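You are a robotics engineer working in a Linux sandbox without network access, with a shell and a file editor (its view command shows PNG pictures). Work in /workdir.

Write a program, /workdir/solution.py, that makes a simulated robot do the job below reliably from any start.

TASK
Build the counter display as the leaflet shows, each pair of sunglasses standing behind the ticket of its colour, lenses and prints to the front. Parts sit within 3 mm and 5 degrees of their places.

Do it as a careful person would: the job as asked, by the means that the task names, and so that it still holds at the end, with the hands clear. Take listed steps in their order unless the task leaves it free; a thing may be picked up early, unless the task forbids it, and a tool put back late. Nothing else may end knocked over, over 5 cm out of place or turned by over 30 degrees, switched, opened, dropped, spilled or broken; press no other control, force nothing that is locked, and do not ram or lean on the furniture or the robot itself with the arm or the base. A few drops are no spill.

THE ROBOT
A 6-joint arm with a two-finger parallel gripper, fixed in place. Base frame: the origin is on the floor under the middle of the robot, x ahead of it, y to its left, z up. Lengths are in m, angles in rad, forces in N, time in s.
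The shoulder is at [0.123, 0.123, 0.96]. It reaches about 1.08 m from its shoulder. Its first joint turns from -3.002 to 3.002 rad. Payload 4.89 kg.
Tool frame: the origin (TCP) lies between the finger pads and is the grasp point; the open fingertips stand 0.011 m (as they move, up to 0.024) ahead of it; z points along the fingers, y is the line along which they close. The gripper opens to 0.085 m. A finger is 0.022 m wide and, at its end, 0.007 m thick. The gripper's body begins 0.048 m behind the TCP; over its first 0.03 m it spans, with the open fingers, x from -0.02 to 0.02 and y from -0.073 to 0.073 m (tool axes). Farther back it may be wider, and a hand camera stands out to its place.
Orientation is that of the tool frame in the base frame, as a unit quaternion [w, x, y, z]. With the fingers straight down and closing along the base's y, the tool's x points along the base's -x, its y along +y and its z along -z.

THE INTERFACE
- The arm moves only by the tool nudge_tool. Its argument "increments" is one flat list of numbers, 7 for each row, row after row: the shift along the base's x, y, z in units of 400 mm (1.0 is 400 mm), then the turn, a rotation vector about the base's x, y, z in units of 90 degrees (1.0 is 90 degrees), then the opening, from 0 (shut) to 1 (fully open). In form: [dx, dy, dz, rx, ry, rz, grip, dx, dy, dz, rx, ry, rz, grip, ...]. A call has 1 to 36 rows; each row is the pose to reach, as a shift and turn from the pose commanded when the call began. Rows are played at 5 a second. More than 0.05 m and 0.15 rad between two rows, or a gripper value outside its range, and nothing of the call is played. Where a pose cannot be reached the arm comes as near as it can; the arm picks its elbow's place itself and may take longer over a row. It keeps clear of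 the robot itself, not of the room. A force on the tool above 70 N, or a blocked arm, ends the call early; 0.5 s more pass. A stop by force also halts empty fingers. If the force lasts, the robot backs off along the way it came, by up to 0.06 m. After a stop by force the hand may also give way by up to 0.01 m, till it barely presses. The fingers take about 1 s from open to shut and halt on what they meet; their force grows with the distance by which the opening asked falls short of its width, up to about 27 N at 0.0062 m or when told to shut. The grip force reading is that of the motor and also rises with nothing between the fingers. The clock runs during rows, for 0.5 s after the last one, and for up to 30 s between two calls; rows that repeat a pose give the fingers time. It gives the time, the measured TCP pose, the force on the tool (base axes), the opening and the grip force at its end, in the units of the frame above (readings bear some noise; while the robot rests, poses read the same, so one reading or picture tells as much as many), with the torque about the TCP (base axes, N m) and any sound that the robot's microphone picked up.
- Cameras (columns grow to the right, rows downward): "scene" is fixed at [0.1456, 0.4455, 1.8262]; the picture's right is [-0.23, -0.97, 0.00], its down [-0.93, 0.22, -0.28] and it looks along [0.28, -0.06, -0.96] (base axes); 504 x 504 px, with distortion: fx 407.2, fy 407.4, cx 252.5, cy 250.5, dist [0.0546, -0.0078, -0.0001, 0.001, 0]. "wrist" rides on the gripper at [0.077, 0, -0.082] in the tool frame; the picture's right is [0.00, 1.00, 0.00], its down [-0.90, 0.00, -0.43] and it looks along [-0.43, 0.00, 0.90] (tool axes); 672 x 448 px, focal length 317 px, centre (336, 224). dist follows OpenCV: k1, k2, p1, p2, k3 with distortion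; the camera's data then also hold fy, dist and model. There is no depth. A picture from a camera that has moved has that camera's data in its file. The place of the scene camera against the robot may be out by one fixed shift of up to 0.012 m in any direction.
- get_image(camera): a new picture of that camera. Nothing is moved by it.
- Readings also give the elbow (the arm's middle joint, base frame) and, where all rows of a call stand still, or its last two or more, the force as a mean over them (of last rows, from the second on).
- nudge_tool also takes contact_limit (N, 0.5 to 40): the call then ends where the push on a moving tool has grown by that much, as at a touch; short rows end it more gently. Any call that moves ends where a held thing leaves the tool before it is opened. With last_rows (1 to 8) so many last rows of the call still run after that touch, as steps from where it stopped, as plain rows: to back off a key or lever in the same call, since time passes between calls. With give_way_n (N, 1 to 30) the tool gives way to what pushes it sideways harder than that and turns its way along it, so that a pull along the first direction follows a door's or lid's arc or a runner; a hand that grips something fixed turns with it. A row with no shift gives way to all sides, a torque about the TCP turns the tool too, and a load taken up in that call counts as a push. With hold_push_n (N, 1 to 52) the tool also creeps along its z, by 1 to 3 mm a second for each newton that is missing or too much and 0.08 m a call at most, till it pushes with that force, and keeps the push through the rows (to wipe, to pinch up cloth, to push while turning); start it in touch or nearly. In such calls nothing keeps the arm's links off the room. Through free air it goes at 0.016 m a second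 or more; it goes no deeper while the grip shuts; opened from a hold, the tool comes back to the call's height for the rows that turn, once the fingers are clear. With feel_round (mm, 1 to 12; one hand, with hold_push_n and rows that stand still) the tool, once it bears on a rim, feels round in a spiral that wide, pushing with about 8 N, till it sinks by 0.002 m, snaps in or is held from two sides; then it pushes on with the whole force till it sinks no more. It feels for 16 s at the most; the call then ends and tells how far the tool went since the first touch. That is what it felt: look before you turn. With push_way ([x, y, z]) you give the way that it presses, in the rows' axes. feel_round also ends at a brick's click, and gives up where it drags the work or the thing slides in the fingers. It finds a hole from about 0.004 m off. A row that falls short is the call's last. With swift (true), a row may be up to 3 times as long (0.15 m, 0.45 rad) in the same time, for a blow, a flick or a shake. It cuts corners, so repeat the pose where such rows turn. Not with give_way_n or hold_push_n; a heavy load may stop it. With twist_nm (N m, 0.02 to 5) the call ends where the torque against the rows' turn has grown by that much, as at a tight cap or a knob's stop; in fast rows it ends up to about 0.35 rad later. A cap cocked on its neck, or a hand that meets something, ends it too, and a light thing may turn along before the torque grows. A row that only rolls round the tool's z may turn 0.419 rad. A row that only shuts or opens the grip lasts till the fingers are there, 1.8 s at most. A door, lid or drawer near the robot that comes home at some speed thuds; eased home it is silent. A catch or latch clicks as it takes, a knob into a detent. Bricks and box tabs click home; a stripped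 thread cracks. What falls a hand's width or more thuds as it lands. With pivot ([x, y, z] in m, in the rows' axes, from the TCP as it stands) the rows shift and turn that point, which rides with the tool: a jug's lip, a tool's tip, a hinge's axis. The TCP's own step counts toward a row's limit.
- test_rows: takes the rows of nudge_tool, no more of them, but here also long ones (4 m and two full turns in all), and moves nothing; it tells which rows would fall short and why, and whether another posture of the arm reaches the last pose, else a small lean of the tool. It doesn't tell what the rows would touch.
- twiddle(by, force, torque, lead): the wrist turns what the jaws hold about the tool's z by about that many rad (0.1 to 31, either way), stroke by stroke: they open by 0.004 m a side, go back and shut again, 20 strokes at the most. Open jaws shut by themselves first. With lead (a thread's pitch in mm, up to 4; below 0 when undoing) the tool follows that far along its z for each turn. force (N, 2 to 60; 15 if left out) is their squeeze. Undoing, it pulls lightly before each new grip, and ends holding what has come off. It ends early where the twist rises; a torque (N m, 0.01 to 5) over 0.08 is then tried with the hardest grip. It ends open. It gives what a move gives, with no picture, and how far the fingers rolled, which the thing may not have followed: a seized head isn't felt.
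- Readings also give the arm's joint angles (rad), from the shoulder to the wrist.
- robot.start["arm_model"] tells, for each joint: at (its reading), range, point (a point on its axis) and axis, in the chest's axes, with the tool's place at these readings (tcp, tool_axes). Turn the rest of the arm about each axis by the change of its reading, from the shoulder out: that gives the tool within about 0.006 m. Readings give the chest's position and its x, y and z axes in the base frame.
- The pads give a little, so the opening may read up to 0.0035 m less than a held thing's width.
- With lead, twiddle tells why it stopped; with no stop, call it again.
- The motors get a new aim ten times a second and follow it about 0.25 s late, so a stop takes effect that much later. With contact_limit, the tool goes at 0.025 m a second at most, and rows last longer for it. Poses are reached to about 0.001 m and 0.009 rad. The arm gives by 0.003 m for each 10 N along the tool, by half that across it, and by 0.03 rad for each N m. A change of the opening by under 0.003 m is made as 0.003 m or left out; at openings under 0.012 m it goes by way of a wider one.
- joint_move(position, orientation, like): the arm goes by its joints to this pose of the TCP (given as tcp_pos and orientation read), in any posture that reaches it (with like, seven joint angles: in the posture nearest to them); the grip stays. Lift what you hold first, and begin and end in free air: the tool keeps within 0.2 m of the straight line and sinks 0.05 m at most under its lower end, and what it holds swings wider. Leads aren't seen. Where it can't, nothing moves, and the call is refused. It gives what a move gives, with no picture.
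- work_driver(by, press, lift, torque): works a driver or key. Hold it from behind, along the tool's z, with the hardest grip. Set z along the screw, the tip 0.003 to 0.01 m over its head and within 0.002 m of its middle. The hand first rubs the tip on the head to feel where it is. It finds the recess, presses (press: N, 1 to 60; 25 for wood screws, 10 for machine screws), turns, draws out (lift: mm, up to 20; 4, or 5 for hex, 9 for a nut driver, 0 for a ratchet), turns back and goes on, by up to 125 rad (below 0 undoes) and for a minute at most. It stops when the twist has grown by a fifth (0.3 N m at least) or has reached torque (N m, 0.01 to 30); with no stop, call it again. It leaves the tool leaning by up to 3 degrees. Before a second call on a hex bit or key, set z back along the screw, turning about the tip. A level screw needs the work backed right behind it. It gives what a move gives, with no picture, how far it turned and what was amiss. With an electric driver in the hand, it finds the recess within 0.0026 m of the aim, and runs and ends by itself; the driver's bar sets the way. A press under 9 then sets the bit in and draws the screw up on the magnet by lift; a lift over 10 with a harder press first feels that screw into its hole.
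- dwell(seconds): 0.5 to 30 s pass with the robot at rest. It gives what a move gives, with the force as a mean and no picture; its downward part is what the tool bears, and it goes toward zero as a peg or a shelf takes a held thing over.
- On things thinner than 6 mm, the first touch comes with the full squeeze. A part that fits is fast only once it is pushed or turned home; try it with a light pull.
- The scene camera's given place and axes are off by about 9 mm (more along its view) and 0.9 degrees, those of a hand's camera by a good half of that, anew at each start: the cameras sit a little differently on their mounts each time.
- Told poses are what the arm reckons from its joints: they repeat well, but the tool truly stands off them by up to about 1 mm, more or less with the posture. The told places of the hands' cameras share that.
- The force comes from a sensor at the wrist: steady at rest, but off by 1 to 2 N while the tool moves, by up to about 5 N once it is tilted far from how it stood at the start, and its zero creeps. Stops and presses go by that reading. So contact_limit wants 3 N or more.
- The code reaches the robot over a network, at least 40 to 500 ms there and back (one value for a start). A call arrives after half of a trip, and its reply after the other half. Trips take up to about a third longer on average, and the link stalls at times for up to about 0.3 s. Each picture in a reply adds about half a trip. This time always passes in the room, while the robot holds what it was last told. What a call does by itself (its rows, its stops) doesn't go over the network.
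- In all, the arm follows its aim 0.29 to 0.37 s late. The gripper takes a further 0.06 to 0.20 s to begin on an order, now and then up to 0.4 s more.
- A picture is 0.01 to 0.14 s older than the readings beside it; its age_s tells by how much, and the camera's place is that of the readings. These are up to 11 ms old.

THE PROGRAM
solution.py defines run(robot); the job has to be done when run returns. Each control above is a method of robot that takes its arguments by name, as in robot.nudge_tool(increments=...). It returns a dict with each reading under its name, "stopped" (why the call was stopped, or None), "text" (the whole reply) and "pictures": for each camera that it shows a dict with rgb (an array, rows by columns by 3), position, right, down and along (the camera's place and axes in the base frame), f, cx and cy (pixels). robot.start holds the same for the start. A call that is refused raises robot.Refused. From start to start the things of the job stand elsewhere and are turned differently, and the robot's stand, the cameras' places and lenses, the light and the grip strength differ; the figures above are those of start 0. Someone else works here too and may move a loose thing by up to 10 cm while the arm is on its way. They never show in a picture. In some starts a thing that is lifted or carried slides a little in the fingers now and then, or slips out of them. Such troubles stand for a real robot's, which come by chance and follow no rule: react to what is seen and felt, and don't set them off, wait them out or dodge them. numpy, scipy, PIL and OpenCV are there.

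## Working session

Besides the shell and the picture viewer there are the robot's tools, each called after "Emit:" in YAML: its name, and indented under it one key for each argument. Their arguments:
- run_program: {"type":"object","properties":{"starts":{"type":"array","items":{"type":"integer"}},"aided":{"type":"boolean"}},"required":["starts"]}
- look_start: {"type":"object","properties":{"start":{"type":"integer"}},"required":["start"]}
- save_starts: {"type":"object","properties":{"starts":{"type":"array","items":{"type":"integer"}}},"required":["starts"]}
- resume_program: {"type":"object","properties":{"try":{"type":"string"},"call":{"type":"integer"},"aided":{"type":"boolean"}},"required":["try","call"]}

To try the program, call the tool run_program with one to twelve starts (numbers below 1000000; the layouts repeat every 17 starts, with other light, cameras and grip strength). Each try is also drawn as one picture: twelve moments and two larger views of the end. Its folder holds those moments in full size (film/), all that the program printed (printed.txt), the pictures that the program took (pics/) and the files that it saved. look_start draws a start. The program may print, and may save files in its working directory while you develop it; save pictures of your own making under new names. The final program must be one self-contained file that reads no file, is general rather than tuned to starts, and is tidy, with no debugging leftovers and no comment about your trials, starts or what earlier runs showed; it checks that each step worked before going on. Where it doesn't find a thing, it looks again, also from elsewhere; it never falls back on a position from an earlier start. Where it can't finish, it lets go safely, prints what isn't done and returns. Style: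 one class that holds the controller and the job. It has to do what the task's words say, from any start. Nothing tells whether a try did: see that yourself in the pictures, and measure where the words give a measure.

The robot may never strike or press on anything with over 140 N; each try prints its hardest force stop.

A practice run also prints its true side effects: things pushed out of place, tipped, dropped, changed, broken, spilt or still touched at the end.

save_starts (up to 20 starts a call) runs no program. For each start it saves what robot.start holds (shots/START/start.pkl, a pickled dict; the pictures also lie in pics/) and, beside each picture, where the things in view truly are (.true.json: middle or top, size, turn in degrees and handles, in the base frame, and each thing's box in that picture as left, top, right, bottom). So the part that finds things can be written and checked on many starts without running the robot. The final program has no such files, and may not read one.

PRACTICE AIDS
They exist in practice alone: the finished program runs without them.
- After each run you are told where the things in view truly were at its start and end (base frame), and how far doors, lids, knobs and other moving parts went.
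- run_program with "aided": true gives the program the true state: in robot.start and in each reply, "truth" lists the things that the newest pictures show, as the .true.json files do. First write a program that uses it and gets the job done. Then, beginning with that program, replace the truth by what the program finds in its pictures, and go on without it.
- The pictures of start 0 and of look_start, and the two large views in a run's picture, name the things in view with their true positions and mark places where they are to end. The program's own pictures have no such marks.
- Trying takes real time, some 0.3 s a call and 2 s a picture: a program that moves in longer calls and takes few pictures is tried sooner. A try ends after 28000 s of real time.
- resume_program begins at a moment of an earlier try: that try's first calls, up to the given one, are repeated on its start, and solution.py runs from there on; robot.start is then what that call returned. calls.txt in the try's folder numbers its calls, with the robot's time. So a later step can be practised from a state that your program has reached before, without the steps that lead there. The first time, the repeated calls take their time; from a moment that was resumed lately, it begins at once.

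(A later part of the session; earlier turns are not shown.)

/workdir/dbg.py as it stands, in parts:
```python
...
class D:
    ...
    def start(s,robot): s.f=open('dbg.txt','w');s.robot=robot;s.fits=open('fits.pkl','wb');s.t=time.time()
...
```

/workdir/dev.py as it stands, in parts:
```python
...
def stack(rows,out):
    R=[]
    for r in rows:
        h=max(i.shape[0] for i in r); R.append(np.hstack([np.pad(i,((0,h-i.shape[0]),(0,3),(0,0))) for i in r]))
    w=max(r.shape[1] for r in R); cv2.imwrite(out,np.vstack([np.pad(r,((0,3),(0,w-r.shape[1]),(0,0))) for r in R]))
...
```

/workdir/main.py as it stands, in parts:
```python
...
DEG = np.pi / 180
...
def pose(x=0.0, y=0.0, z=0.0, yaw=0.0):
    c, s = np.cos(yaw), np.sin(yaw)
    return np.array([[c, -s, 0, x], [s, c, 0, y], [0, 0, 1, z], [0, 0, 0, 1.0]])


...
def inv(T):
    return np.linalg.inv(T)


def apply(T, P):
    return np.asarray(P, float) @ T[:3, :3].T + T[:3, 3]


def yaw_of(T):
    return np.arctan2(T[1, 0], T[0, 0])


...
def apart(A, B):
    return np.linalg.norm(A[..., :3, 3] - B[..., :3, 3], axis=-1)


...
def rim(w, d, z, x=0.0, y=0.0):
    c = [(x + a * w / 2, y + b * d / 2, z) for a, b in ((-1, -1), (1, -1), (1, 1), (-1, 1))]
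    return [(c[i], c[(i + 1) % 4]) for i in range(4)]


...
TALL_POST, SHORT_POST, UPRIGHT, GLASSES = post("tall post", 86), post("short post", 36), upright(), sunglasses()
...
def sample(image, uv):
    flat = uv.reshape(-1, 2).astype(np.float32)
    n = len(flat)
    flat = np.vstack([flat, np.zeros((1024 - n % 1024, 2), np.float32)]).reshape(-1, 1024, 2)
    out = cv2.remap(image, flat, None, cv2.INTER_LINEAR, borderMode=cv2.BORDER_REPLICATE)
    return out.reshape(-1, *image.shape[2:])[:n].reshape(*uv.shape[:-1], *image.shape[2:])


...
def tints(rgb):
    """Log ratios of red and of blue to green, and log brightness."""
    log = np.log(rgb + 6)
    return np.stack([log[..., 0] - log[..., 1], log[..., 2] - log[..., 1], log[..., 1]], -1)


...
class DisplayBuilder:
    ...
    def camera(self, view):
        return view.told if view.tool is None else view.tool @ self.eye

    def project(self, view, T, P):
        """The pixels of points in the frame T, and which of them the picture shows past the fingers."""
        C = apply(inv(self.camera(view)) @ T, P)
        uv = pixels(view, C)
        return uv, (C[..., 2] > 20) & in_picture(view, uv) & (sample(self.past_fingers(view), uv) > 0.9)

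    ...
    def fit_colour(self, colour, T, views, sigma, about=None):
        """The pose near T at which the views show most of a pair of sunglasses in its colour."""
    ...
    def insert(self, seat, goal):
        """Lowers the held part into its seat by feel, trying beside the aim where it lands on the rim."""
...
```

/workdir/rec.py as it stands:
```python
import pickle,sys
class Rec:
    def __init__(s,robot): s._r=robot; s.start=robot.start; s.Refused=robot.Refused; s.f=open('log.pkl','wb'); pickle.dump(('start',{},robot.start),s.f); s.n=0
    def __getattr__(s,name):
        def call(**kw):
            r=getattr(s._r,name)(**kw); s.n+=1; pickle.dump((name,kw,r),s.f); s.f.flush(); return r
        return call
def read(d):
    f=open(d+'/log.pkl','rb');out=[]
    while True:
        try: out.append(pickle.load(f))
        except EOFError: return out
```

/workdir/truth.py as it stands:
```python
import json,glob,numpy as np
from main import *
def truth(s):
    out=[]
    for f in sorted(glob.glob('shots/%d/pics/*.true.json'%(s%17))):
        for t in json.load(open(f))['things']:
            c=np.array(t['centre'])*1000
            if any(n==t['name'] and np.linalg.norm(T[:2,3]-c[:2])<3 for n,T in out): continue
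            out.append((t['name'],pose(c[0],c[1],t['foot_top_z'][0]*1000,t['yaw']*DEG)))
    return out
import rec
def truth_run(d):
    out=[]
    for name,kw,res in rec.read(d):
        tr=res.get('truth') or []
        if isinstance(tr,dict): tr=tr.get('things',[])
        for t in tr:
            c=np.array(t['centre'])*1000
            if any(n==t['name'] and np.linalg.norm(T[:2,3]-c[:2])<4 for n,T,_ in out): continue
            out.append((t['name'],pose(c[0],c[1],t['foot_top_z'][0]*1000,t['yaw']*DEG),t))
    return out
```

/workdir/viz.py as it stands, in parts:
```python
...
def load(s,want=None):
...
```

View /workdir/v/a.png

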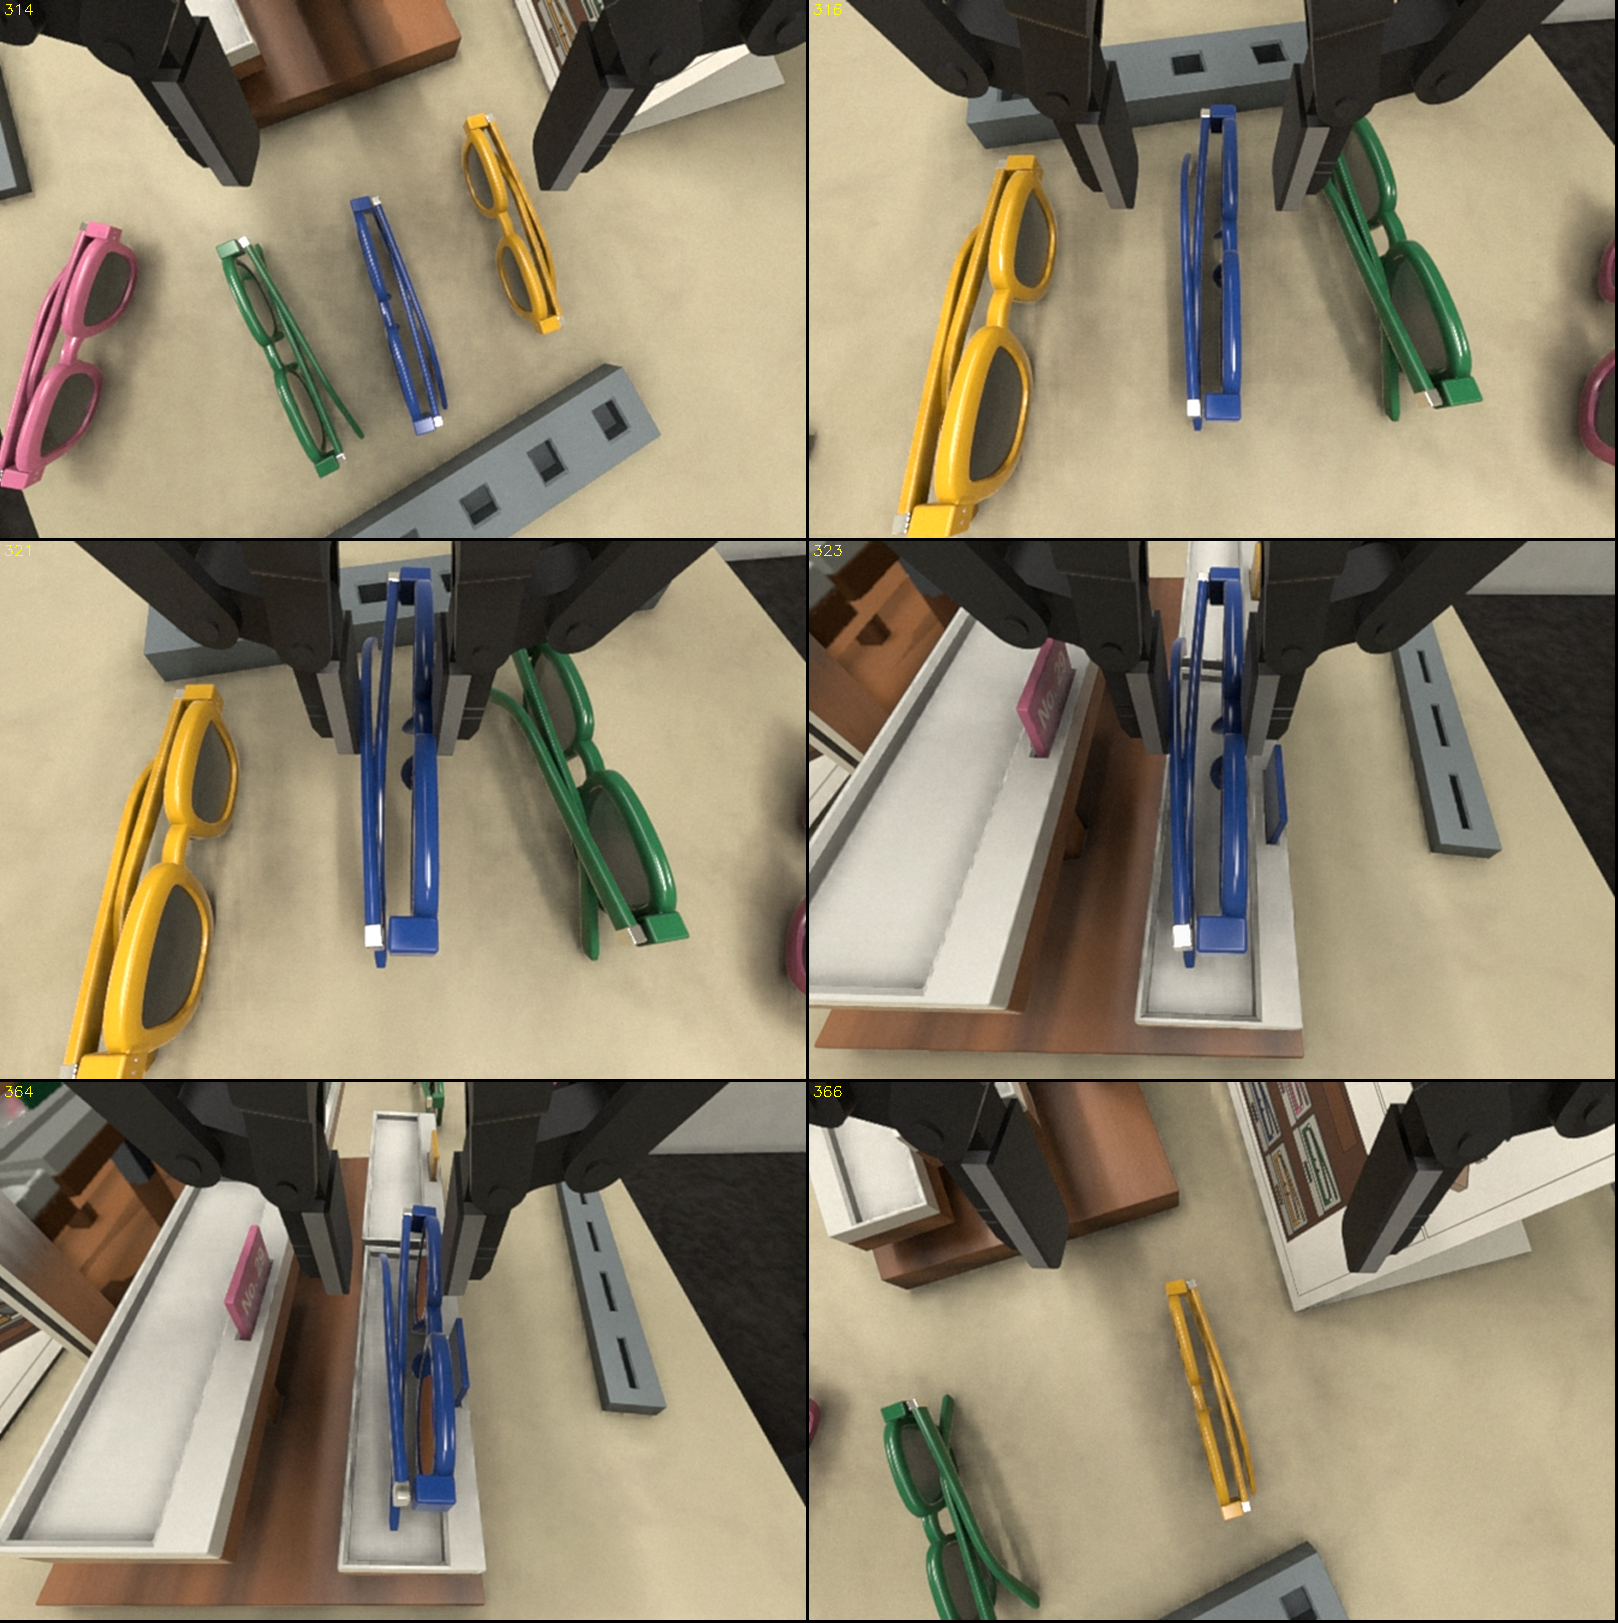

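```bash
cd /workdir; ls runs/007_start23/pics | head -5; ls runs/007_start23/pics | wc -l; grep -E '=====|insert|placed' runs/007_start23/dbg.txt | head -70 | cut -c1-150; python3 -c "
import json
d=json.load(open('shots/6/pics/000_scene.true.json'))
print([k for k in d]);
for t in d['things'][:16]: print(t)
" | cut -c1-420 | head -12
```

```text
000_scene.json
000_scene.png
000_wrist.json
000_wrist.png
004_wrist.json
222
#35 ===== upright None [-75.0 74.0 6.00]
#49 insert 0 0 -0.28 [0.40 0.50 0.60] [0.47 -0.43 -0.27]
#52 placed upright 0.85 243 [0.12 -0.11 -0.80] [-0.12 -0.00 -0.41]
#52 ===== upright None [75.0 74.0 6.00]
#66 insert 0 0 1.28 [-0.20 0.10 1.00] [0.29 0.02 1.27]
#69 placed upright 0.70 244 [0.10 0.15 0.79] [-0.06 -0.30 0.15]
#69 ===== mirror None [0.00 74.0 22.0]
#83 insert 0 0 -1.76 [2.50 -2.40 6.40] [0.92 -0.39 -1.76]
#86 placed mirror 0.71 132 [0.66 -0.05 -1.78] [-0.04 0.04 -0.05]
#86 ===== header None [0.00 74.0 162.0]
#102 insert 0 0 -2.02 [0.00 -0.20 5.70] [0.35 1.26 -2.02]
#105 placed header 0.99 176 [0.38 0.25 -2.02] [0.35 -0.63 -0.14]
#105 ===== tall post None [-85.0 16.0 6.00]
#118 insert 0 0 0.65 [0.40 -0.30 0.50] [-0.38 -0.26 0.65]
#121 placed tall post 0.96 185 [-0.05 -0.15 0.49] [0.27 0.02 0.24]
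#121 ===== tall post None [85.0 16.0 6.00]
#134 insert 0 0 1.07 [-0.10 -0.30 0.50] [-0.92 0.21 1.07]
#137 placed tall post 0.92 186 [0.20 0.49 1.26] [0.50 0.01 -0.34]
#137 ===== short post None [-85.0 -56.0 6.00]
#150 insert 0 0 0.57 [-0.50 -0.40 1.30] [0.31 -0.40 0.57]
#153 placed short post 0.94 121 [0.75 -0.74 0.83] [0.35 -0.10 0.02]
#153 ===== short post None [85.0 -56.0 6.00]
#166 insert 0 0 0.63 [0.10 -0.50 0.90] [-0.04 -0.40 0.63]
#169 placed short post 0.93 119 [0.29 -0.94 0.54] [0.24 0.01 0.15]
#169 ===== cradle None [-85.0 -62.0 42.0]
#182 insert 0 0 5.96 [0.50 0.70 0.50] [-0.26 0.72 5.96]
#185 insert 1 0 6.06 [-0.80 0.40 0.00] [0.13 1.19 6.06]
#188 insert -1 0 -0.74 [0.20 -0.40 0.90] [-1.68 1.04 -0.73]
#191 placed cradle 0.95 552 [-0.54 0.38 -0.10] [0.66 -0.10 -0.39]
#191 ===== cradle None [85.0 -62.0 42.0]
#204 insert 0 0 -0.14 [1.50 1.30 0.40] [-0.19 0.69 -0.14]
#207 placed cradle 0.93 590 [1.02 -0.47 -0.10] [1.02 -0.18 -0.05]
#207 ===== cradle None [-85.0 10.0 92.0]
#220 insert 0 0 0.58 [0.50 -0.10 1.40] [1.14 0.26 1.00]
#223 placed cradle 0.88 522 [0.69 0.06 0.41] [-0.03 -0.39 0.12]
#223 ===== cradle None [85.0 10.0 92.0]
#237 insert 0 0 -0.32 [0.00 -0.30 1.50] [0.42 0.13 0.12]
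#240 placed cradle 0.79 604 [-0.68 0.39 -0.30] [-0.16 0.18 0.33]
#240 ===== ticket blue [-85.0 -81.5 57.0]
#255 insert 0 0 -3.02 [-1.50 -2.70 4.90] [0.32 -0.66 -3.01]
#258 placed ticket 0.77 134 [-0.28 -0.34 -3.16] [0.94 -0.19 -0.88]
#258 ===== ticket yellow [85.0 -81.5 57.0]
#273 insert 0 0 -2.97 [-0.80 -1.60 4.50] [-0.09 -0.17 -2.97]
#276 placed ticket 0.56 138 [0.20 -0.83 -3.70] [1.06 -0.13 2.27]
#276 ===== ticket pink [-85.0 -9.50 107.0]
#291 insert 0 0 -2.98 [-0.50 -1.70 5.60] [0.85 -0.26 -2.99]
#294 placed ticket 0.77 133 [0.44 0.28 -2.86] [-0.18 -0.88 -0.50]
#294 ===== ticket green [85.0 -9.50 107.0]
#309 insert 0 0 2.52 [-1.00 0.00 2.20] [0.47 -0.54 2.52]
#312 placed ticket 0.67 162 [-0.27 -0.28 2.78] [0.13 0.32 0.64]
#312 ===== sunglasses blue [-85.0 -56.0 58.0]
#325 insert 0 0 5.60 [0.30 0.20 0.70] [-0.23 0.77 5.60]
#328 insert 1 0 5.10 [0.10 -0.10 0.00] [0.09 0.54 5.10]
#331 insert -1 0 4.60 [-0.20 0.20 0.70] [-1.50 -0.07 4.58]
#334 insert 0 1 5.00 [-0.40 0.30 0.60] [-0.80 1.47 4.99]
#337 insert 0 -1 5.00 [0.00 -0.40 0.00] [-0.21 -1.20 5.02]
#340 insert 1 1 5.20 [0.30 0.00 0.80] [0.74 1.71 5.17]
#343 insert -1 -1 4.40 [0.10 -0.30 0.50] [-1.65 -2.51 4.42]
#346 insert 1 -1 4.90 [-0.60 0.00 0.50] [0.79 -1.15 4.91]
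#349 insert -1 1 4.30 [0.60 -0.10 0.60] [-1.52 1.71 4.31]
#352 insert 2 0 4.40 [-0.10 0.00 -0.10] [2.06 0.17 4.39]
#355 insert -2 0 3.40 [0.10 0.00 0.70] [-2.56 0.03 3.41]
#358 insert 0 2 3.40 [-0.40 -0.20 0.20] [0.13 3.24 3.36]
#361 insert 0 -2 2.90 [0.00 0.10 -0.60] [-0.11 -1.85 2.93]
#364 placed sunglasses 0.73 217 [2.34 -9.37 2.79] [-1.33 0.29 -0.56]
#364 ===== sunglasses yellow [85.0 -56.0 58.0]
#366 ===== sunglasses yellow [85.0 -56.0 58.0]
#368 ===== sunglasses yellow [85.0 -56.0 58.0]
['time_s', 'things']
{'name': 'display base', 'centre': [0.561, 0.522, 0.751], 'size': [0.35, 0.19, 0.022], 'yaw': -45.0, 'tilt': 0, 'foot_top_z': [0.74, 0.762], 'box': [189, 202, 324, 302]}
{'name': 'short post', 'centre': [0.647, 0.299, 0.763], 'size': [0.016, 0.016, 0.046], 'yaw': -81.0, 'tilt': 0, 'foot_top_z': [0.74, 0.785], 'box': [276, 298, 284, 314]}
{'name': 'display cradle', 'centre': [0.217, 0.601, 0.751], 'size': [0.162, 0.051, 0.022], 'yaw': 127.0, 'tilt': 0, 'foot_top_z': [0.74, 0.762], 'box': [117, 201, 157, 243]}
{'name': 'blue ticket', 'centre': [0.462, 0.322, 0.757], 'size': [0.036, 0.003, 0.024], 'yaw': -50.0, 'tilt': 0, 'foot_top_z': [0.745, 0.769], 'box': [203, 287, 212, 301]}
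{'name': 'blue sunglasses', 'centre': [0.779, 0.276, 0.764], 'size': [0.144, 0.026, 0.047], 'yaw': -53.0, 'tilt': 0, 'foot_top_z': [0.74, 0.787], 'box': [313, 294, 357, 339]}
{'name': 'short post', 'centre': [0.683, 0.12, 0.763], 'size': [0.016, 0.016, 0.046], 'yaw': -121.0, 'tilt': 0, 'foot_top_z': [0.74, 0.785], 'box': [285, 355, 296, 373]}
{'name': 'display cradle', 'centre': [0.282, 0.663, 0.751], 'size': [0.162, 0.051, 0.022], 'yaw': -44.0, 'tilt': 0, 'foot_top_z': [0.74, 0.762], 'box': [141, 190, 187, 229]}
{'name': 'yellow ticket', 'centre': [0.424, 0.368, 0.757], 'size': [0.036, 0.003, 0.024], 'yaw': -50.0, 'tilt': 0, 'foot_top_z': [0.745, 0.769], 'box': [191, 274, 199, 287]}
{'name': 'yellow sunglasses', 'centre': [0.828, 0.355, 0.764], 'size': [0.144, 0.026, 0.047], 'yaw': -51.0, 'tilt': 0, 'foot_top_z': [0.74, 0.787], 'box': [332, 274, 377, 316]}
{'name': 'tall post', 'centre': [0.835, 0.144, 0.794], 'size': [0.016, 0.016, 0.096], 'yaw': -40.0, 'tilt': 0, 'foot_top_z': [0.746, 0.842], 'box': [353, 335, 368, 366]}
{'name': 'display cradle', 'centre': [0.36, 0.717, 0.751], 'size': [0.162, 0.051, 0.022], 'yaw': -51.0, 'tilt': 0, 'foot_top_z': [0.74, 0.762], 'box': [173, 182, 215, 220]}
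```

```bash
cd /workdir; sed -n '303,314p' runs/007_start23/calls.txt | cut -c1-160; cat > solution.py <<'E'
import sys; sys.path.insert(0,'/workdir')
import numpy as np
from rec import Rec
def run(robot):
    robot=Rec(robot)
    def go(dx,dy,dz,g,n=4,**k):
        r=robot.nudge_tool(increments=[dx/400,dy/400,dz/400,0,0,0,g]*n,**k); return r
    def tr(tag):
        r=robot.get_image(camera='wrist')
        for t in r.get('truth',[]):
            if 'green ticket' in t['name'] or 'pink ticket' in t['name']: print(tag,t['name'],t['centre'],t['foot_top_z'],t['yaw'],t['tilt'])
    print(robot.start['tcp_pos'])
    z0=robot.start['tcp_pos'][2]*1000
    tr('hover')
    go(0,0,-2,0)
    for i in range(22):
        r=go(0,0,-0.6,0)
        print('%.1f'%(r['tcp_pos'][2]*1000-z0+10),np.round(np.array(r['tcp_pos'][:2])*1000,1),r['ft_force'],r['torque'],r['stopped'])
        if r['ft_force'][2]>8: break
    tr('down')
    go(0,0,0,13/85); tr('open')
    robot.dwell(seconds=3); tr('wait')
    go(0,0,20,13/85); tr('up')
    robot.dwell(seconds=20); tr('wait')
E
```

```text
303 720.5 s nudge_tool
304 723.2 s nudge_tool
305 723.5 s get_image
306 727.8 s nudge_tool
307 728.1 s get_image
308 730.0 s nudge_tool
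309 733.3 s nudge_tool
310 735.2 s nudge_tool
311 737.3 s nudge_tool
312 737.7 s get_image
313 744.8 s nudge_tool
314 745.1 s get_image
```

Emit:
resume_program:
  try: "007_start23"
  call: 308
  aided: true

```text
start 23: the program ran to its end; ended at 802 s after 33 calls; force stops 0; side effects: none; picture: runs/008_start23/film.png
truly, at the start (base frame, m): display base middle [0.561, 0.522, 0.751], turned -45.0 degrees; short post middle [0.647, 0.299, 0.763], turned -81.0 degrees; display cradle middle [0.217, 0.601, 0.751], turned 127.0 degrees; blue ticket middle [0.462, 0.322, 0.757], turned -50.0 degrees; blue sunglasses middle [0.779, 0.276, 0.764], turned -53.0 degrees; short post middle [0.683, 0.12, 0.763], turned -121.0 degrees; display cradle middle [0.282, 0.663, 0.751], turned -44.0 degrees; yellow ticket middle [0.424, 0.368, 0.757], turned -50.0 degrees; yellow sunglasses middle [0.828, 0.355, 0.764], turned -51.0 degrees; tall post middle [0.835, 0.144, 0.794], turned -40.0 degrees; display cradle middle [0.36, 0.717, 0.751], turned -51.0 degrees; pink ticket middle [0.386, 0.414, 0.757], turned -50.0 degrees; pink sunglasses middle [0.608, 0.189, 0.764], turned 98.0 degrees; tall post middle [0.867, 0.182, 0.794], turned -40.0 degrees; display cradle middle [0.556, 0.862, 0.751], turned -162.0 degrees; green ticket middle [0.501, 0.276, 0.757], turned -50.0 degrees
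truly, at the end (base frame, m): display base middle [0.561, 0.522, 0.751], turned -45.0 degrees; display cradle middle [0.457, 0.538, 0.793], turned -45.0 degrees; blue ticket middle [0.442, 0.523, 0.807], turned -45.0 degrees; blue sunglasses middle [0.779, 0.276, 0.764], turned -53.0 degrees; display cradle middle [0.578, 0.418, 0.793], turned -45.0 degrees; yellow ticket middle [0.563, 0.403, 0.807], turned -45.0 degrees; yellow sunglasses middle [0.828, 0.355, 0.764], turned -51.0 degrees; display cradle middle [0.508, 0.589, 0.843], turned -45.0 degrees; pink ticket middle [0.493, 0.574, 0.857], turned -45.0 degrees; pink sunglasses middle [0.608, 0.189, 0.764], turned 98.0 degrees; display cradle middle [0.628, 0.469, 0.843], turned -45.0 degrees; green ticket middle [0.613, 0.454, 0.857], turned -45.0 degrees; green sunglasses middle [0.727, 0.232, 0.764], turned -43.0 degrees; grooved upright middle [0.56, 0.627, 0.829], turned 135.0 degrees; grooved upright middle [0.667, 0.521, 0.829], turned 135.0 degrees; acrylic mirror middle [0.612, 0.574, 0.831], turned -45.0 degrees
[0.6145, 0.4549, 0.8967]
hover pink ticket [0.493, 0.573, 0.857] [0.845, 0.869] -45.0 6
hover green ticket [0.613, 0.456, 0.87] [0.858, 0.883] -45.0 1
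7.1 [614.5 455. ] [0.1, 0.3, -0.1] [-0.03, 0.05, 0.0] None
7.1 [614.5 455. ] [0.1, -0.1, 0.1] [0.01, 0.05, 0.0] None
6.2 [614.5 454.9] [0.2, -0.1, -0.3] [0.04, 0.07, 0.0] None
6.2 [614.5 454.9] [0.3, 0.0, -0.4] [0.01, 0.08, 0.01] None
5.3 [614.4 454.9] [0.6, 0.0, 0.2] [0.02, 0.14, 0.01] None
4.5 [614.3 454.8] [0.3, 0.0, 0.3] [0.01, 0.13, 0.01] None
4.4 [614.3 454.8] [0.5, 0.0, -0.2] [0.02, 0.14, 0.03] None
3.7 [614.3 454.8] [0.4, 0.0, 1.0] [0.0, 0.18, 0.03] None
3.4 [614.1 454.7] [-0.1, 0.0, 1.6] [0.0, 0.14, 0.0] None
3.2 [614.  454.6] [0.3, -0.1, 2.4] [-0.01, 0.19, 0.01] None
3.0 [614.2 455. ] [-0.8, -1.0, 4.2] [0.0, 0.19, 0.01] None
2.8 [614.3 455. ] [-1.2, -1.3, 3.8] [0.03, 0.11, -0.01] None
2.4 [614.  454.8] [-1.3, -0.6, 3.6] [0.0, 0.15, 0.0] None
-0.5 [615.  454.8] [0.6, 0.0, 0.2] [-0.01, 0.1, 0.0] None
-0.5 [615.  454.7] [0.8, 0.2, -0.4] [-0.05, 0.12, -0.01] None
-1.5 [614.7 454.8] [0.1, 0.0, 0.5] [-0.02, 0.02, 0.01] None
-2.2 [614.7 454.9] [0.2, -0.4, 0.7] [-0.03, 0.04, -0.01] None
-2.3 [614.7 454.9] [0.1, 0.2, 0.1] [-0.1, 0.04, -0.01] None
-2.7 [614.7 454.7] [0.1, -0.5, 1.6] [-0.07, 0.02, -0.02] None
-3.0 [615.1 454.4] [-0.5, -0.5, 2.4] [-0.09, -0.05, -0.02] None
-3.4 [615.1 454.2] [-0.4, -1.2, 3.4] [-0.05, 0.0, -0.03] None
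-3.5 [615.1 454.2] [-0.4, -1.3, 3.6] [-0.03, -0.02, -0.03] None
down pink ticket [0.493, 0.574, 0.857] [0.845, 0.87] -45.0 5
down green ticket [0.614, 0.455, 0.857] [0.844, 0.869] -45.0 1
open pink ticket [0.493, 0.574, 0.857] [0.845, 0.87] -45.0 5
open green ticket [0.613, 0.454, 0.857] [0.845, 0.869] -45.0 6
wait pink ticket [0.493, 0.574, 0.857] [0.845, 0.87] -45.0 5
wait green ticket [0.613, 0.454, 0.857] [0.845, 0.869] -45.0 6
up pink ticket [0.493, 0.574, 0.857] [0.845, 0.87] -45.0 5
up green ticket [0.613, 0.454, 0.857] [0.845, 0.869] -45.0 6
wait pink ticket [0.493, 0.574, 0.857] [0.845, 0.87] -45.0 5
wait green ticket [0.613, 0.454, 0.857] [0.845, 0.869] -45.0 6
```

```bash
cd /workdir; cat > solution.py <<'E'
import sys; sys.path.insert(0,'/workdir')
import numpy as np
from rec import Rec
def run(robot):
    robot=Rec(robot)
    p0=np.array(robot.start['tcp_pos'])*1000; cur=np.array([0,0,10.])
    ex,ey=np.array([.7071,-.7071,0]),np.array([.7071,.7071,0])
    R=np.array([ex,ey,[0,0,1]])
    def go(x,y,z,g,n=5,**k):
        d=R.T@(np.array([x,y,z])-cur); cur[:]=x,y,z
        r=robot.nudge_tool(increments=[*(d/400),0,0,0,g/85]*n,**k)
        return r
    def tr(tag,r):
        p=robot.get_image(camera='wrist')
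        s=''
        for t in p.get('truth',[]):
            if 'green ticket' in t['name']: s=(t['centre'],t['foot_top_z'],t['yaw'],t['tilt'])
        print(tag,np.round(R@(np.array(r['tcp_pos'])*1000-p0)+[0,0,10],1),np.round(R@r['ft_force'],1),r['finger_gap'],*s)
    for z in (8,6,4,3,2,1,0,-1): r=go(0,0,z,0)
    tr('down',r)
    for y,z in ((0,-1.5),(-0.6,-1.5),(-1.2,-1.5),(0.6,-1.5),(-0.6,-2.5),(-0.6,-3.5),(-1.2,-3.5),(-0.6,0)):
        go(0,cur[1],cur[2],0); go(0,y,z+1,0)
        tr('at %s %s'%(y,z),go(0,y,z,0))
        tr('   open',go(0,y,z,13,7))
    tr('up',go(0,0,20,13))
E
```

```text
(no output)
```

Emit:
resume_program:
  try: "007_start23"
  call: 308
  aided: true

```text
start 23: the program ran to its end; ended at 826 s after 59 calls; force stops 0; side effects: none; picture: runs/009_start23/film.png
truly, at the start (base frame, m): display base middle [0.561, 0.522, 0.751], turned -45.0 degrees; short post middle [0.647, 0.299, 0.763], turned -81.0 degrees; display cradle middle [0.217, 0.601, 0.751], turned 127.0 degrees; blue ticket middle [0.462, 0.322, 0.757], turned -50.0 degrees; blue sunglasses middle [0.779, 0.276, 0.764], turned -53.0 degrees; short post middle [0.683, 0.12, 0.763], turned -121.0 degrees; display cradle middle [0.282, 0.663, 0.751], turned -44.0 degrees; yellow ticket middle [0.424, 0.368, 0.757], turned -50.0 degrees; yellow sunglasses middle [0.828, 0.355, 0.764], turned -51.0 degrees; tall post middle [0.835, 0.144, 0.794], turned -40.0 degrees; display cradle middle [0.36, 0.717, 0.751], turned -51.0 degrees; pink ticket middle [0.386, 0.414, 0.757], turned -50.0 degrees; pink sunglasses middle [0.608, 0.189, 0.764], turned 98.0 degrees; tall post middle [0.867, 0.182, 0.794], turned -40.0 degrees; display cradle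 middle [0.556, 0.862, 0.751], turned -162.0 degrees; green ticket middle [0.501, 0.276, 0.757], turned -50.0 degrees
truly, at the end (base frame, m): display base middle [0.561, 0.522, 0.751], turned -45.0 degrees; display cradle middle [0.457, 0.538, 0.793], turned -45.0 degrees; blue ticket middle [0.442, 0.523, 0.807], turned -45.0 degrees; blue sunglasses middle [0.779, 0.276, 0.764], turned -53.0 degrees; display cradle middle [0.578, 0.418, 0.793], turned -45.0 degrees; yellow ticket middle [0.563, 0.403, 0.808], turned -45.0 degrees; yellow sunglasses middle [0.828, 0.355, 0.764], turned -51.0 degrees; display cradle middle [0.508, 0.589, 0.843], turned -45.0 degrees; pink ticket middle [0.493, 0.574, 0.858], turned -45.0 degrees; pink sunglasses middle [0.608, 0.189, 0.764], turned 98.0 degrees; display cradle middle [0.629, 0.469, 0.843], turned -45.0 degrees; green ticket middle [0.615, 0.455, 0.859], turned -45.0 degrees; green sunglasses middle [0.727, 0.232, 0.764], turned -43.0 degrees; grooved upright middle [0.56, 0.627, 0.829], turned 135.0 degrees; grooved upright middle [0.667, 0.521, 0.829], turned 135.0 degrees; acrylic mirror middle [0.612, 0.574, 0.831], turned -45.0 degrees
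down [-0.7 -0.4  1.6] [-0.7 -2.3  6.2] 0.0027 [0.614, 0.456, 0.859] [0.847, 0.872] -45.0 1
at 0 -1.5 [-0.4  0.3 -0.9] [0.4 0.4 0.1] 0.0027 [0.613, 0.456, 0.859] [0.847, 0.871] -45.0 1
   open [-0.4  0.3 -0.9] [-0.   0.4  0. ] 0.0129 [0.615, 0.456, 0.859] [0.847, 0.871] -45.0 0
at -0.6 -1.5 [-0.2 -0.8 -1.8] [-0.1 -0.1  0.4] 0.0027 [0.614, 0.454, 0.859] [0.847, 0.871] -45.0 0
   open [-0.2 -0.8 -1.8] [-0.4  0.   0.1] 0.0129 [0.615, 0.455, 0.859] [0.847, 0.871] -45.0 0
at -1.2 -1.5 [-0.1 -0.7 -1.7] [-0.1  0.4  0. ] 0.0027 [0.614, 0.454, 0.859] [0.847, 0.871] -45.0 0
   open [-0.1 -0.7 -1.7] [-0.6  0.6  0.1] 0.0129 [0.615, 0.455, 0.859] [0.847, 0.871] -45.0 0
at 0.6 -1.5 [-0.3  0.4 -1.5] [-0.6  0.8 -0.1] 0.0027 [0.615, 0.455, 0.859] [0.847, 0.871] -45.0 0
   open [-0.3  0.4 -1.5] [-0.1  0.3 -0.3] 0.0129 [0.615, 0.455, 0.859] [0.847, 0.871] -45.0 0
at -0.6 -2.5 [-0.2 -0.6 -2.2] [-0.5  0.2 -0.1] 0.0027 [0.614, 0.455, 0.858] [0.846, 0.87] -45.0 0
   open [-0.1 -0.6 -2.2] [-0.2  0.2  0. ] 0.0129 [0.615, 0.455, 0.859] [0.847, 0.871] -45.0 0
at -0.6 -3.5 [-0.  -0.4 -3.4] [-0.5 -0.2 -0.1] 0.0027 [0.614, 0.455, 0.858] [0.846, 0.87] -45.0 0
   open [-0.  -0.4 -3.4] [-0.1  0.3  0. ] 0.0129 [0.615, 0.455, 0.859] [0.847, 0.871] -45.0 0
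at -1.2 -3.5 [ 0.1 -0.6 -3.6] [-0.1  0.4 -0.6] 0.0027 [0.614, 0.454, 0.859] [0.847, 0.871] -45.0 0
   open [ 0.1 -0.6 -3.6] [ 0.   0.3 -0.3] 0.0129 [0.615, 0.455, 0.859] [0.847, 0.871] -45.0 0
at -0.6 0 [ 0.3 -0.6  0.6] [-0.2  0.1 -0.6] 0.0027 [0.614, 0.454, 0.863] [0.851, 0.875] -45.0 0
   open [ 0.1 -0.6 -0.5] [-0.6 -0.  -0.7] 0.0129 [0.615, 0.455, 0.859] [0.847, 0.871] -45.0 0
up [ 0.1  0.3 19.8] [-0.4 -0.1 -0.4] 0.0129 [0.615, 0.455, 0.859] [0.847, 0.871] -45.0 0
```

```bash
cd /workdir; python3 - <<'E'
import rec,cv2,numpy as np
from dev import stack
rows=[]
for d in ('runs/008_start23','runs/009_start23'):
    L=rec.read(d);P=[r['pictures']['wrist']['rgb'] for n,k,r in L if n=='get_image']
    rows.append([cv2.resize(p[::-1,::-1,::-1][90:290,250:430],None,fx=2.2,fy=2.2,interpolation=cv2.INTER_CUBIC) for p in P[:4]])
    if '009' in d:
        for n,k,r in L[:9]: print(n,r['tcp_pos'],r['ft_force'],r['torque'],r['finger_gap'],r.get('gripper_force'))
stack(rows,'v/a.png')
E
```

```text
start [0.6145, 0.4549, 0.8967] [-0.2, 0.0, -0.1] [0.0, 0.02, 0.0] 0.0027 27.0
nudge_tool [0.6144, 0.4546, 0.8949] [-0.4, -0.2, 0.2] [0.04, -0.02, -0.01] 0.0027 27.1
nudge_tool [0.6145, 0.455, 0.8927] [-0.6, -0.1, 0.3] [0.04, -0.05, 0.0] 0.0027 26.1
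nudge_tool [0.6144, 0.4549, 0.8907] [0.0, -0.4, 0.9] [0.07, 0.08, 0.0] 0.0027 26.7
nudge_tool [0.6143, 0.4548, 0.8902] [-0.1, -0.6, 1.5] [0.11, 0.1, -0.01] 0.0027 27.7
nudge_tool [0.6142, 0.4547, 0.8901] [-0.5, -1.0, 2.4] [0.12, 0.06, -0.01] 0.0027 27.1
nudge_tool [0.614, 0.4545, 0.8896] [-1.0, -1.4, 4.1] [0.13, 0.1, -0.01] 0.0027 26.8
nudge_tool [0.6139, 0.4544, 0.8889] [-1.3, -1.0, 5.6] [0.0, 0.18, -0.01] 0.0027 26.4
nudge_tool [0.6137, 0.4551, 0.8883] [-2.1, -1.1, 6.2] [0.05, 0.19, 0.0] 0.0027 26.6
```

View /workdir/v/a.png

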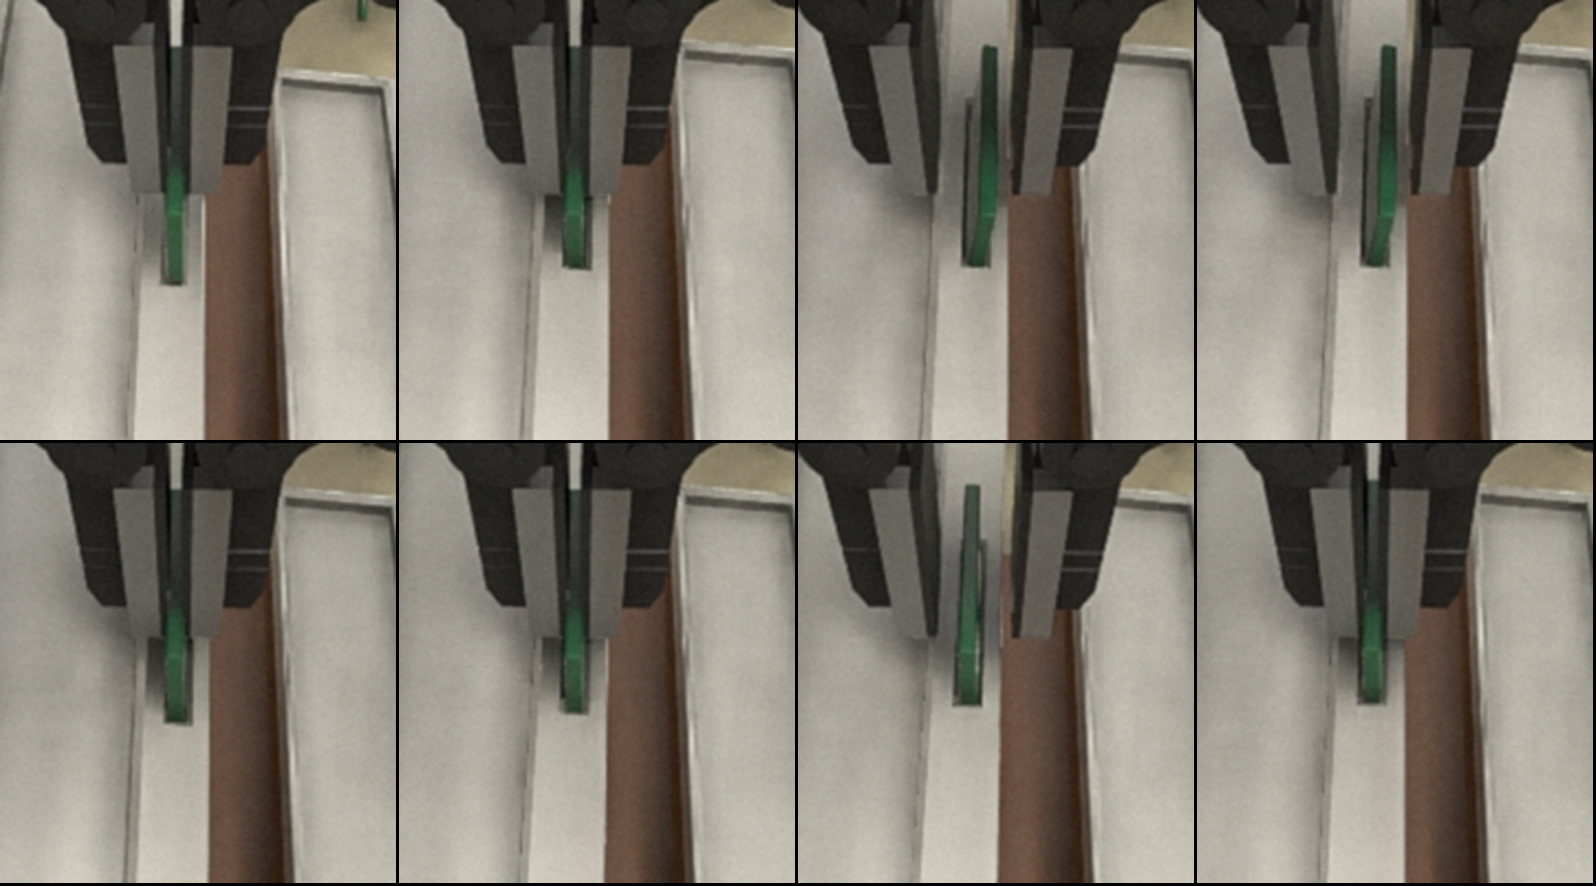

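```bash
cd /workdir; python3 - <<'E'
import rec,numpy as np
for d in ('runs/008_start23','runs/009_start23'):
    L=rec.read(d)
    for i,(n,k,r) in enumerate(L):
        if n=='get_image':
            print(d[5:8],i,[(t['name'][:9],[round(x*1000) for x in t['foot_top_z']],t['tilt']) for t in r['truth'] if 'cradle' in t['name'] or 'ticket' in t['name'] or 'post' in t['name']])
E
```

```text
008 1 [('short pos', [746, 791], 0), ('display c', [779, 807], 6), ('blue tick', [795, 819], 6), ('short pos', [746, 791], 0), ('display c', [779, 807], 6), ('yellow ti', [795, 819], 6), ('tall post', [746, 842], 0), ('display c', [830, 857], 6), ('pink tick', [845, 869], 6), ('tall post', [746, 842], 0), ('display c', [832, 854], 0), ('green tic', [858, 883], 1)]
008 25 [('short pos', [746, 791], 0), ('display c', [780, 806], 5), ('blue tick', [795, 819], 5), ('short pos', [746, 791], 0), ('display c', [780, 806], 5), ('yellow ti', [795, 819], 5), ('tall post', [746, 842], 0), ('display c', [830, 856], 5), ('pink tick', [845, 870], 5), ('tall post', [746, 842], 0), ('display c', [829, 858], 8), ('green tic', [844, 869], 1)]
008 27 [('short pos', [746, 791], 0), ('display c', [780, 806], 5), ('blue tick', [795, 819], 5), ('short pos', [746, 791], 0), ('display c', [780, 806], 5), ('yellow ti', [795, 819], 5), ('tall post', [746, 842], 0), ('display c', [830, 856], 5), ('pink tick', [845, 870], 5), ('tall post', [746, 842], 0), ('display c', [830, 857], 6), ('green tic', [845, 869], 6)]
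008 29 [('short pos', [746, 791], 0), ('display c', [780, 806], 5), ('blue tick', [795, 819], 5), ('short pos', [746, 791], 0), ('display c', [780, 806], 5), ('yellow ti', [795, 819], 5), ('tall post', [746, 842], 0), ('display c', [830, 856], 5), ('pink tick', [845, 870], 5), ('tall post', [746, 842], 0), ('display c', [830, 857], 6), ('green tic', [845, 869], 6)]
008 31 [('short pos', [746, 791], 0), ('display c', [780, 806], 5), ('blue tick', [795, 819], 5), ('short pos', [746, 791], 0), ('display c', [780, 806], 5), ('yellow ti', [795, 819], 5), ('tall post', [746, 842], 0), ('display c', [830, 856], 5), ('pink tick', [845, 870], 5), ('tall post', [746, 842], 0), ('display c', [830, 857], 6), ('green tic', [845, 869], 6)]
008 33 [('short pos', [746, 791], 0), ('display c', [780, 806], 5), ('blue tick', [795, 819], 5), ('short pos', [746, 791], 0), ('display c', [780, 806], 5), ('yellow ti', [795, 819], 5), ('tall post', [746, 842], 0), ('display c', [830, 856], 5), ('pink tick', [845, 870], 5), ('tall post', [746, 842], 0), ('display c', [830, 857], 6), ('green tic', [845, 869], 6)]
009 9 [('display c', [780, 807], 6), ('blue tick', [795, 819], 6), ('display c', [779, 807], 6), ('yellow ti', [795, 819], 6), ('display c', [830, 856], 5), ('pink tick', [845, 869], 5), ('display c', [825, 863], 11), ('green tic', [847, 872], 1)]
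009 13 [('display c', [780, 807], 5), ('blue tick', [795, 819], 5), ('display c', [780, 807], 6), ('yellow ti', [795, 819], 6), ('display c', [830, 856], 5), ('pink tick', [845, 869], 5), ('display c', [831, 856], 1), ('green tic', [847, 871], 1)]
009 15 [('display c', [780, 806], 5), ('blue tick', [795, 819], 5), ('display c', [780, 807], 6), ('yellow ti', [795, 819], 6), ('display c', [830, 856], 5), ('pink tick', [845, 869], 5), ('display c', [832, 854], 0), ('green tic', [847, 871], 0)]
009 19 [('display c', [780, 806], 5), ('blue tick', [795, 819], 5), ('display c', [780, 807], 5), ('yellow ti', [795, 819], 5), ('display c', [830, 856], 5), ('pink tick', [845, 869], 5), ('display c', [832, 854], 1), ('green tic', [847, 871], 0)]
009 21 [('display c', [780, 806], 5), ('blue tick', [795, 819], 5), ('display c', [780, 807], 5), ('yellow ti', [795, 819], 5), ('display c', [830, 856], 5), ('pink tick', [845, 869], 5), ('display c', [832, 854], 0), ('green tic', [847, 871], 0)]
009 25 [('display c', [780, 806], 5), ('blue tick', [795, 819], 5), ('display c', [780, 807], 5), ('yellow ti', [795, 819], 5), ('display c', [830, 856], 5), ('pink tick', [845, 870], 5), ('display c', [832, 854], 1), ('green tic', [847, 871], 0)]
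009 27 [('display c', [780, 806], 5), ('blue tick', [795, 819], 5), ('display c', [780, 806], 5), ('yellow ti', [795, 819], 5), ('display c', [830, 856], 5), ('pink tick', [845, 870], 5), ('display c', [832, 854], 0), ('green tic', [847, 871], 0)]
009 31 [('display c', [780, 806], 5), ('blue tick', [795, 819], 5), ('display c', [780, 806], 5), ('yellow ti', [795, 819], 5), ('display c', [830, 856], 5), ('pink tick', [845, 870], 5), ('display c', [832, 854], 0), ('green tic', [847, 871], 0)]
009 33 [('display c', [780, 806], 5), ('blue tick', [795, 819], 5), ('display c', [780, 806], 5), ('yellow ti', [795, 819], 5), ('display c', [830, 856], 5), ('pink tick', [845, 870], 5), ('display c', [832, 854], 0), ('green tic', [847, 871], 0)]
009 37 [('display c', [780, 806], 5), ('blue tick', [795, 819], 5), ('display c', [780, 806], 5), ('yellow ti', [795, 819], 5), ('display c', [830, 856], 4), ('pink tick', [845, 870], 4), ('display c', [831, 856], 3), ('green tic', [846, 870], 0)]
009 39 [('display c', [780, 806], 5), ('blue tick', [795, 819], 5), ('display c', [780, 806], 5), ('yellow ti', [795, 819], 5), ('display c', [830, 856], 4), ('pink tick', [845, 870], 4), ('display c', [832, 854], 0), ('green tic', [847, 871], 0)]
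009 43 [('display c', [780, 806], 5), ('blue tick', [795, 819], 5), ('display c', [780, 806], 5), ('yellow ti', [795, 820], 5), ('display c', [830, 856], 4), ('pink tick', [845, 870], 4), ('display c', [831, 856], 3), ('green tic', [846, 870], 0)]
009 45 [('display c', [780, 806], 5), ('blue tick', [795, 819], 5), ('display c', [780, 806], 5), ('yellow ti', [795, 820], 5), ('display c', [830, 856], 4), ('pink tick', [845, 870], 4), ('display c', [832, 854], 0), ('green tic', [847, 871], 0)]
009 49 [('display c', [780, 806], 5), ('blue tick', [795, 819], 5), ('display c', [780, 806], 4), ('yellow ti', [795, 820], 5), ('display c', [830, 856], 4), ('pink tick', [846, 870], 4), ('display c', [831, 855], 1), ('green tic', [847, 871], 0)]
009 51 [('display c', [780, 806], 5), ('blue tick', [795, 819], 5), ('display c', [780, 806], 4), ('yellow ti', [795, 820], 4), ('display c', [830, 856], 4), ('pink tick', [846, 870], 4), ('display c', [832, 854], 0), ('green tic', [847, 871], 0)]
009 55 [('display c', [780, 806], 5), ('blue tick', [795, 819], 5), ('display c', [780, 806], 4), ('yellow ti', [795, 820], 4), ('display c', [830, 856], 4), ('pink tick', [846, 870], 4), ('display c', [832, 854], 1), ('green tic', [851, 875], 0)]
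009 57 [('display c', [780, 806], 5), ('blue tick', [795, 819], 5), ('display c', [780, 806], 4), ('yellow ti', [795, 820], 4), ('display c', [830, 856], 4), ('pink tick', [846, 870], 4), ('display c', [832, 854], 0), ('green tic', [847, 871], 0)]
009 59 [('display c', [780, 806], 5), ('blue tick', [795, 819], 5), ('display c', [780, 806], 4), ('yellow ti', [795, 820], 4), ('display c', [830, 856], 4), ('pink tick', [846, 870], 4), ('display c', [832, 854], 0), ('green tic', [847, 871], 0)]
```

```bash
cd /workdir
cat > g1.py <<'E'
from viz import *
from truth import truth
c,V,F,L=load('runs/007_start23')
v0=V[min(V)]
tr=dict((n,T) for n,T in truth(23) if 'sungl' in n)
tr['green sunglasses']=pose(727,232,740,-43*DEG)
base=pose(561,522,740,-45*DEG)
around = np.array([a + s * np.subtract(b, a) for a, b in rim(400, 224, 0) for s in np.linspace(0, 1, 30)])
shown=[(v,*c.project(v,base,around)) for v in list(V.values())[:7]]
c.cast=np.median(np.vstack([tints(sample(v.smooth, uv[ok])) for v, uv, ok in shown]), axis=0)
pickle.dump(dict(cast=c.cast),open('runs/007_start23/state.pkl','wb'))
items=[]
for name,T in tr.items():
    col=name.split()[0]
    for n,v in V.items():
        if col=='blue' and n>316: continue
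        ok=c.project(v,T,GLASSES.P)[1].mean(); d=apart(c.camera(v),T)
        if ok>0.9 and d<330:
            r=max((c.fit_colour(col,U,[v],(2,2,0,0,0,.03)) for U in (T,T@pose(yaw=np.pi))),key=lambda r:r.good)
            e=apply(inv(r.T),c.camera(v)[:3,3])
            print(col,n,'%.2f'%r.good,e.round(),(inv(T)@r.T)[:2,3],np.degrees(yaw_of(inv(T)@r.T)).round(1))
            if r.good>0.6: items.append((col,n,r.T))
            v.tones={k:x for k,x in v.tones.items() if k=='free'}
pickle.dump(items,open('g_items.pkl','wb'))
E
python3 g1.py | awk '{print}' | head -80
```

```text
blue 109 0.66 [ 163. -123.  213.] [-1.97  0.97] -0.3
blue 114 0.66 [ 162. -124.  208.] [-1.96  0.79] -0.3
blue 123 0.59 [121.  -6. 301.] [-1.08  0.43] 0.3
blue 314 0.70 [ -5. -21. 261.] [-0.63  0.89] 0.1
blue 316 0.77 [-79.  -3. 171.] [0.05 0.17] 0.1
yellow 39 0.46 [135.  45. 297.] [-2.47 -1.01] 0.7
yellow 44 0.47 [135.  45. 289.] [-1.83 -0.79] 0.7
yellow 314 0.68 [  25. -107.  261.] [ 0.08 -0.  ] -0.1
yellow 316 0.83 [-52. -87. 171.] [ 1.47 -0.36] 0.9
yellow 321 0.83 [-51. -87. 162.] [ 1.15 -0.6 ] 0.9
yellow 366 0.68 [ -6. -20. 262.] [-0.47  0.35] 0.4
yellow 368 0.67 [ -5. -19. 261.] [-0.42  0.27] 0.4
yellow 370 0.68 [ -5. -20. 263.] [-0.65  0.5 ] 0.4
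pink 139 0.81 [-81. -45. 260.] [1.39 0.74] 0.2
pink 314 0.89 [  59. -162.  261.] [-0.88  0.16] -0.3
green 109 0.66 [148. -83. 213.] [-3.34  0.57] 0.3
green 114 0.67 [147. -83. 208.] [-3.3   0.51] 0.2
green 141 0.84 [ -31. -131.  169.] [0.39 0.7 ] -0.3
green 314 0.64 [ -1.  50. 261.] [ 0.83 -0.72] 0.1
```

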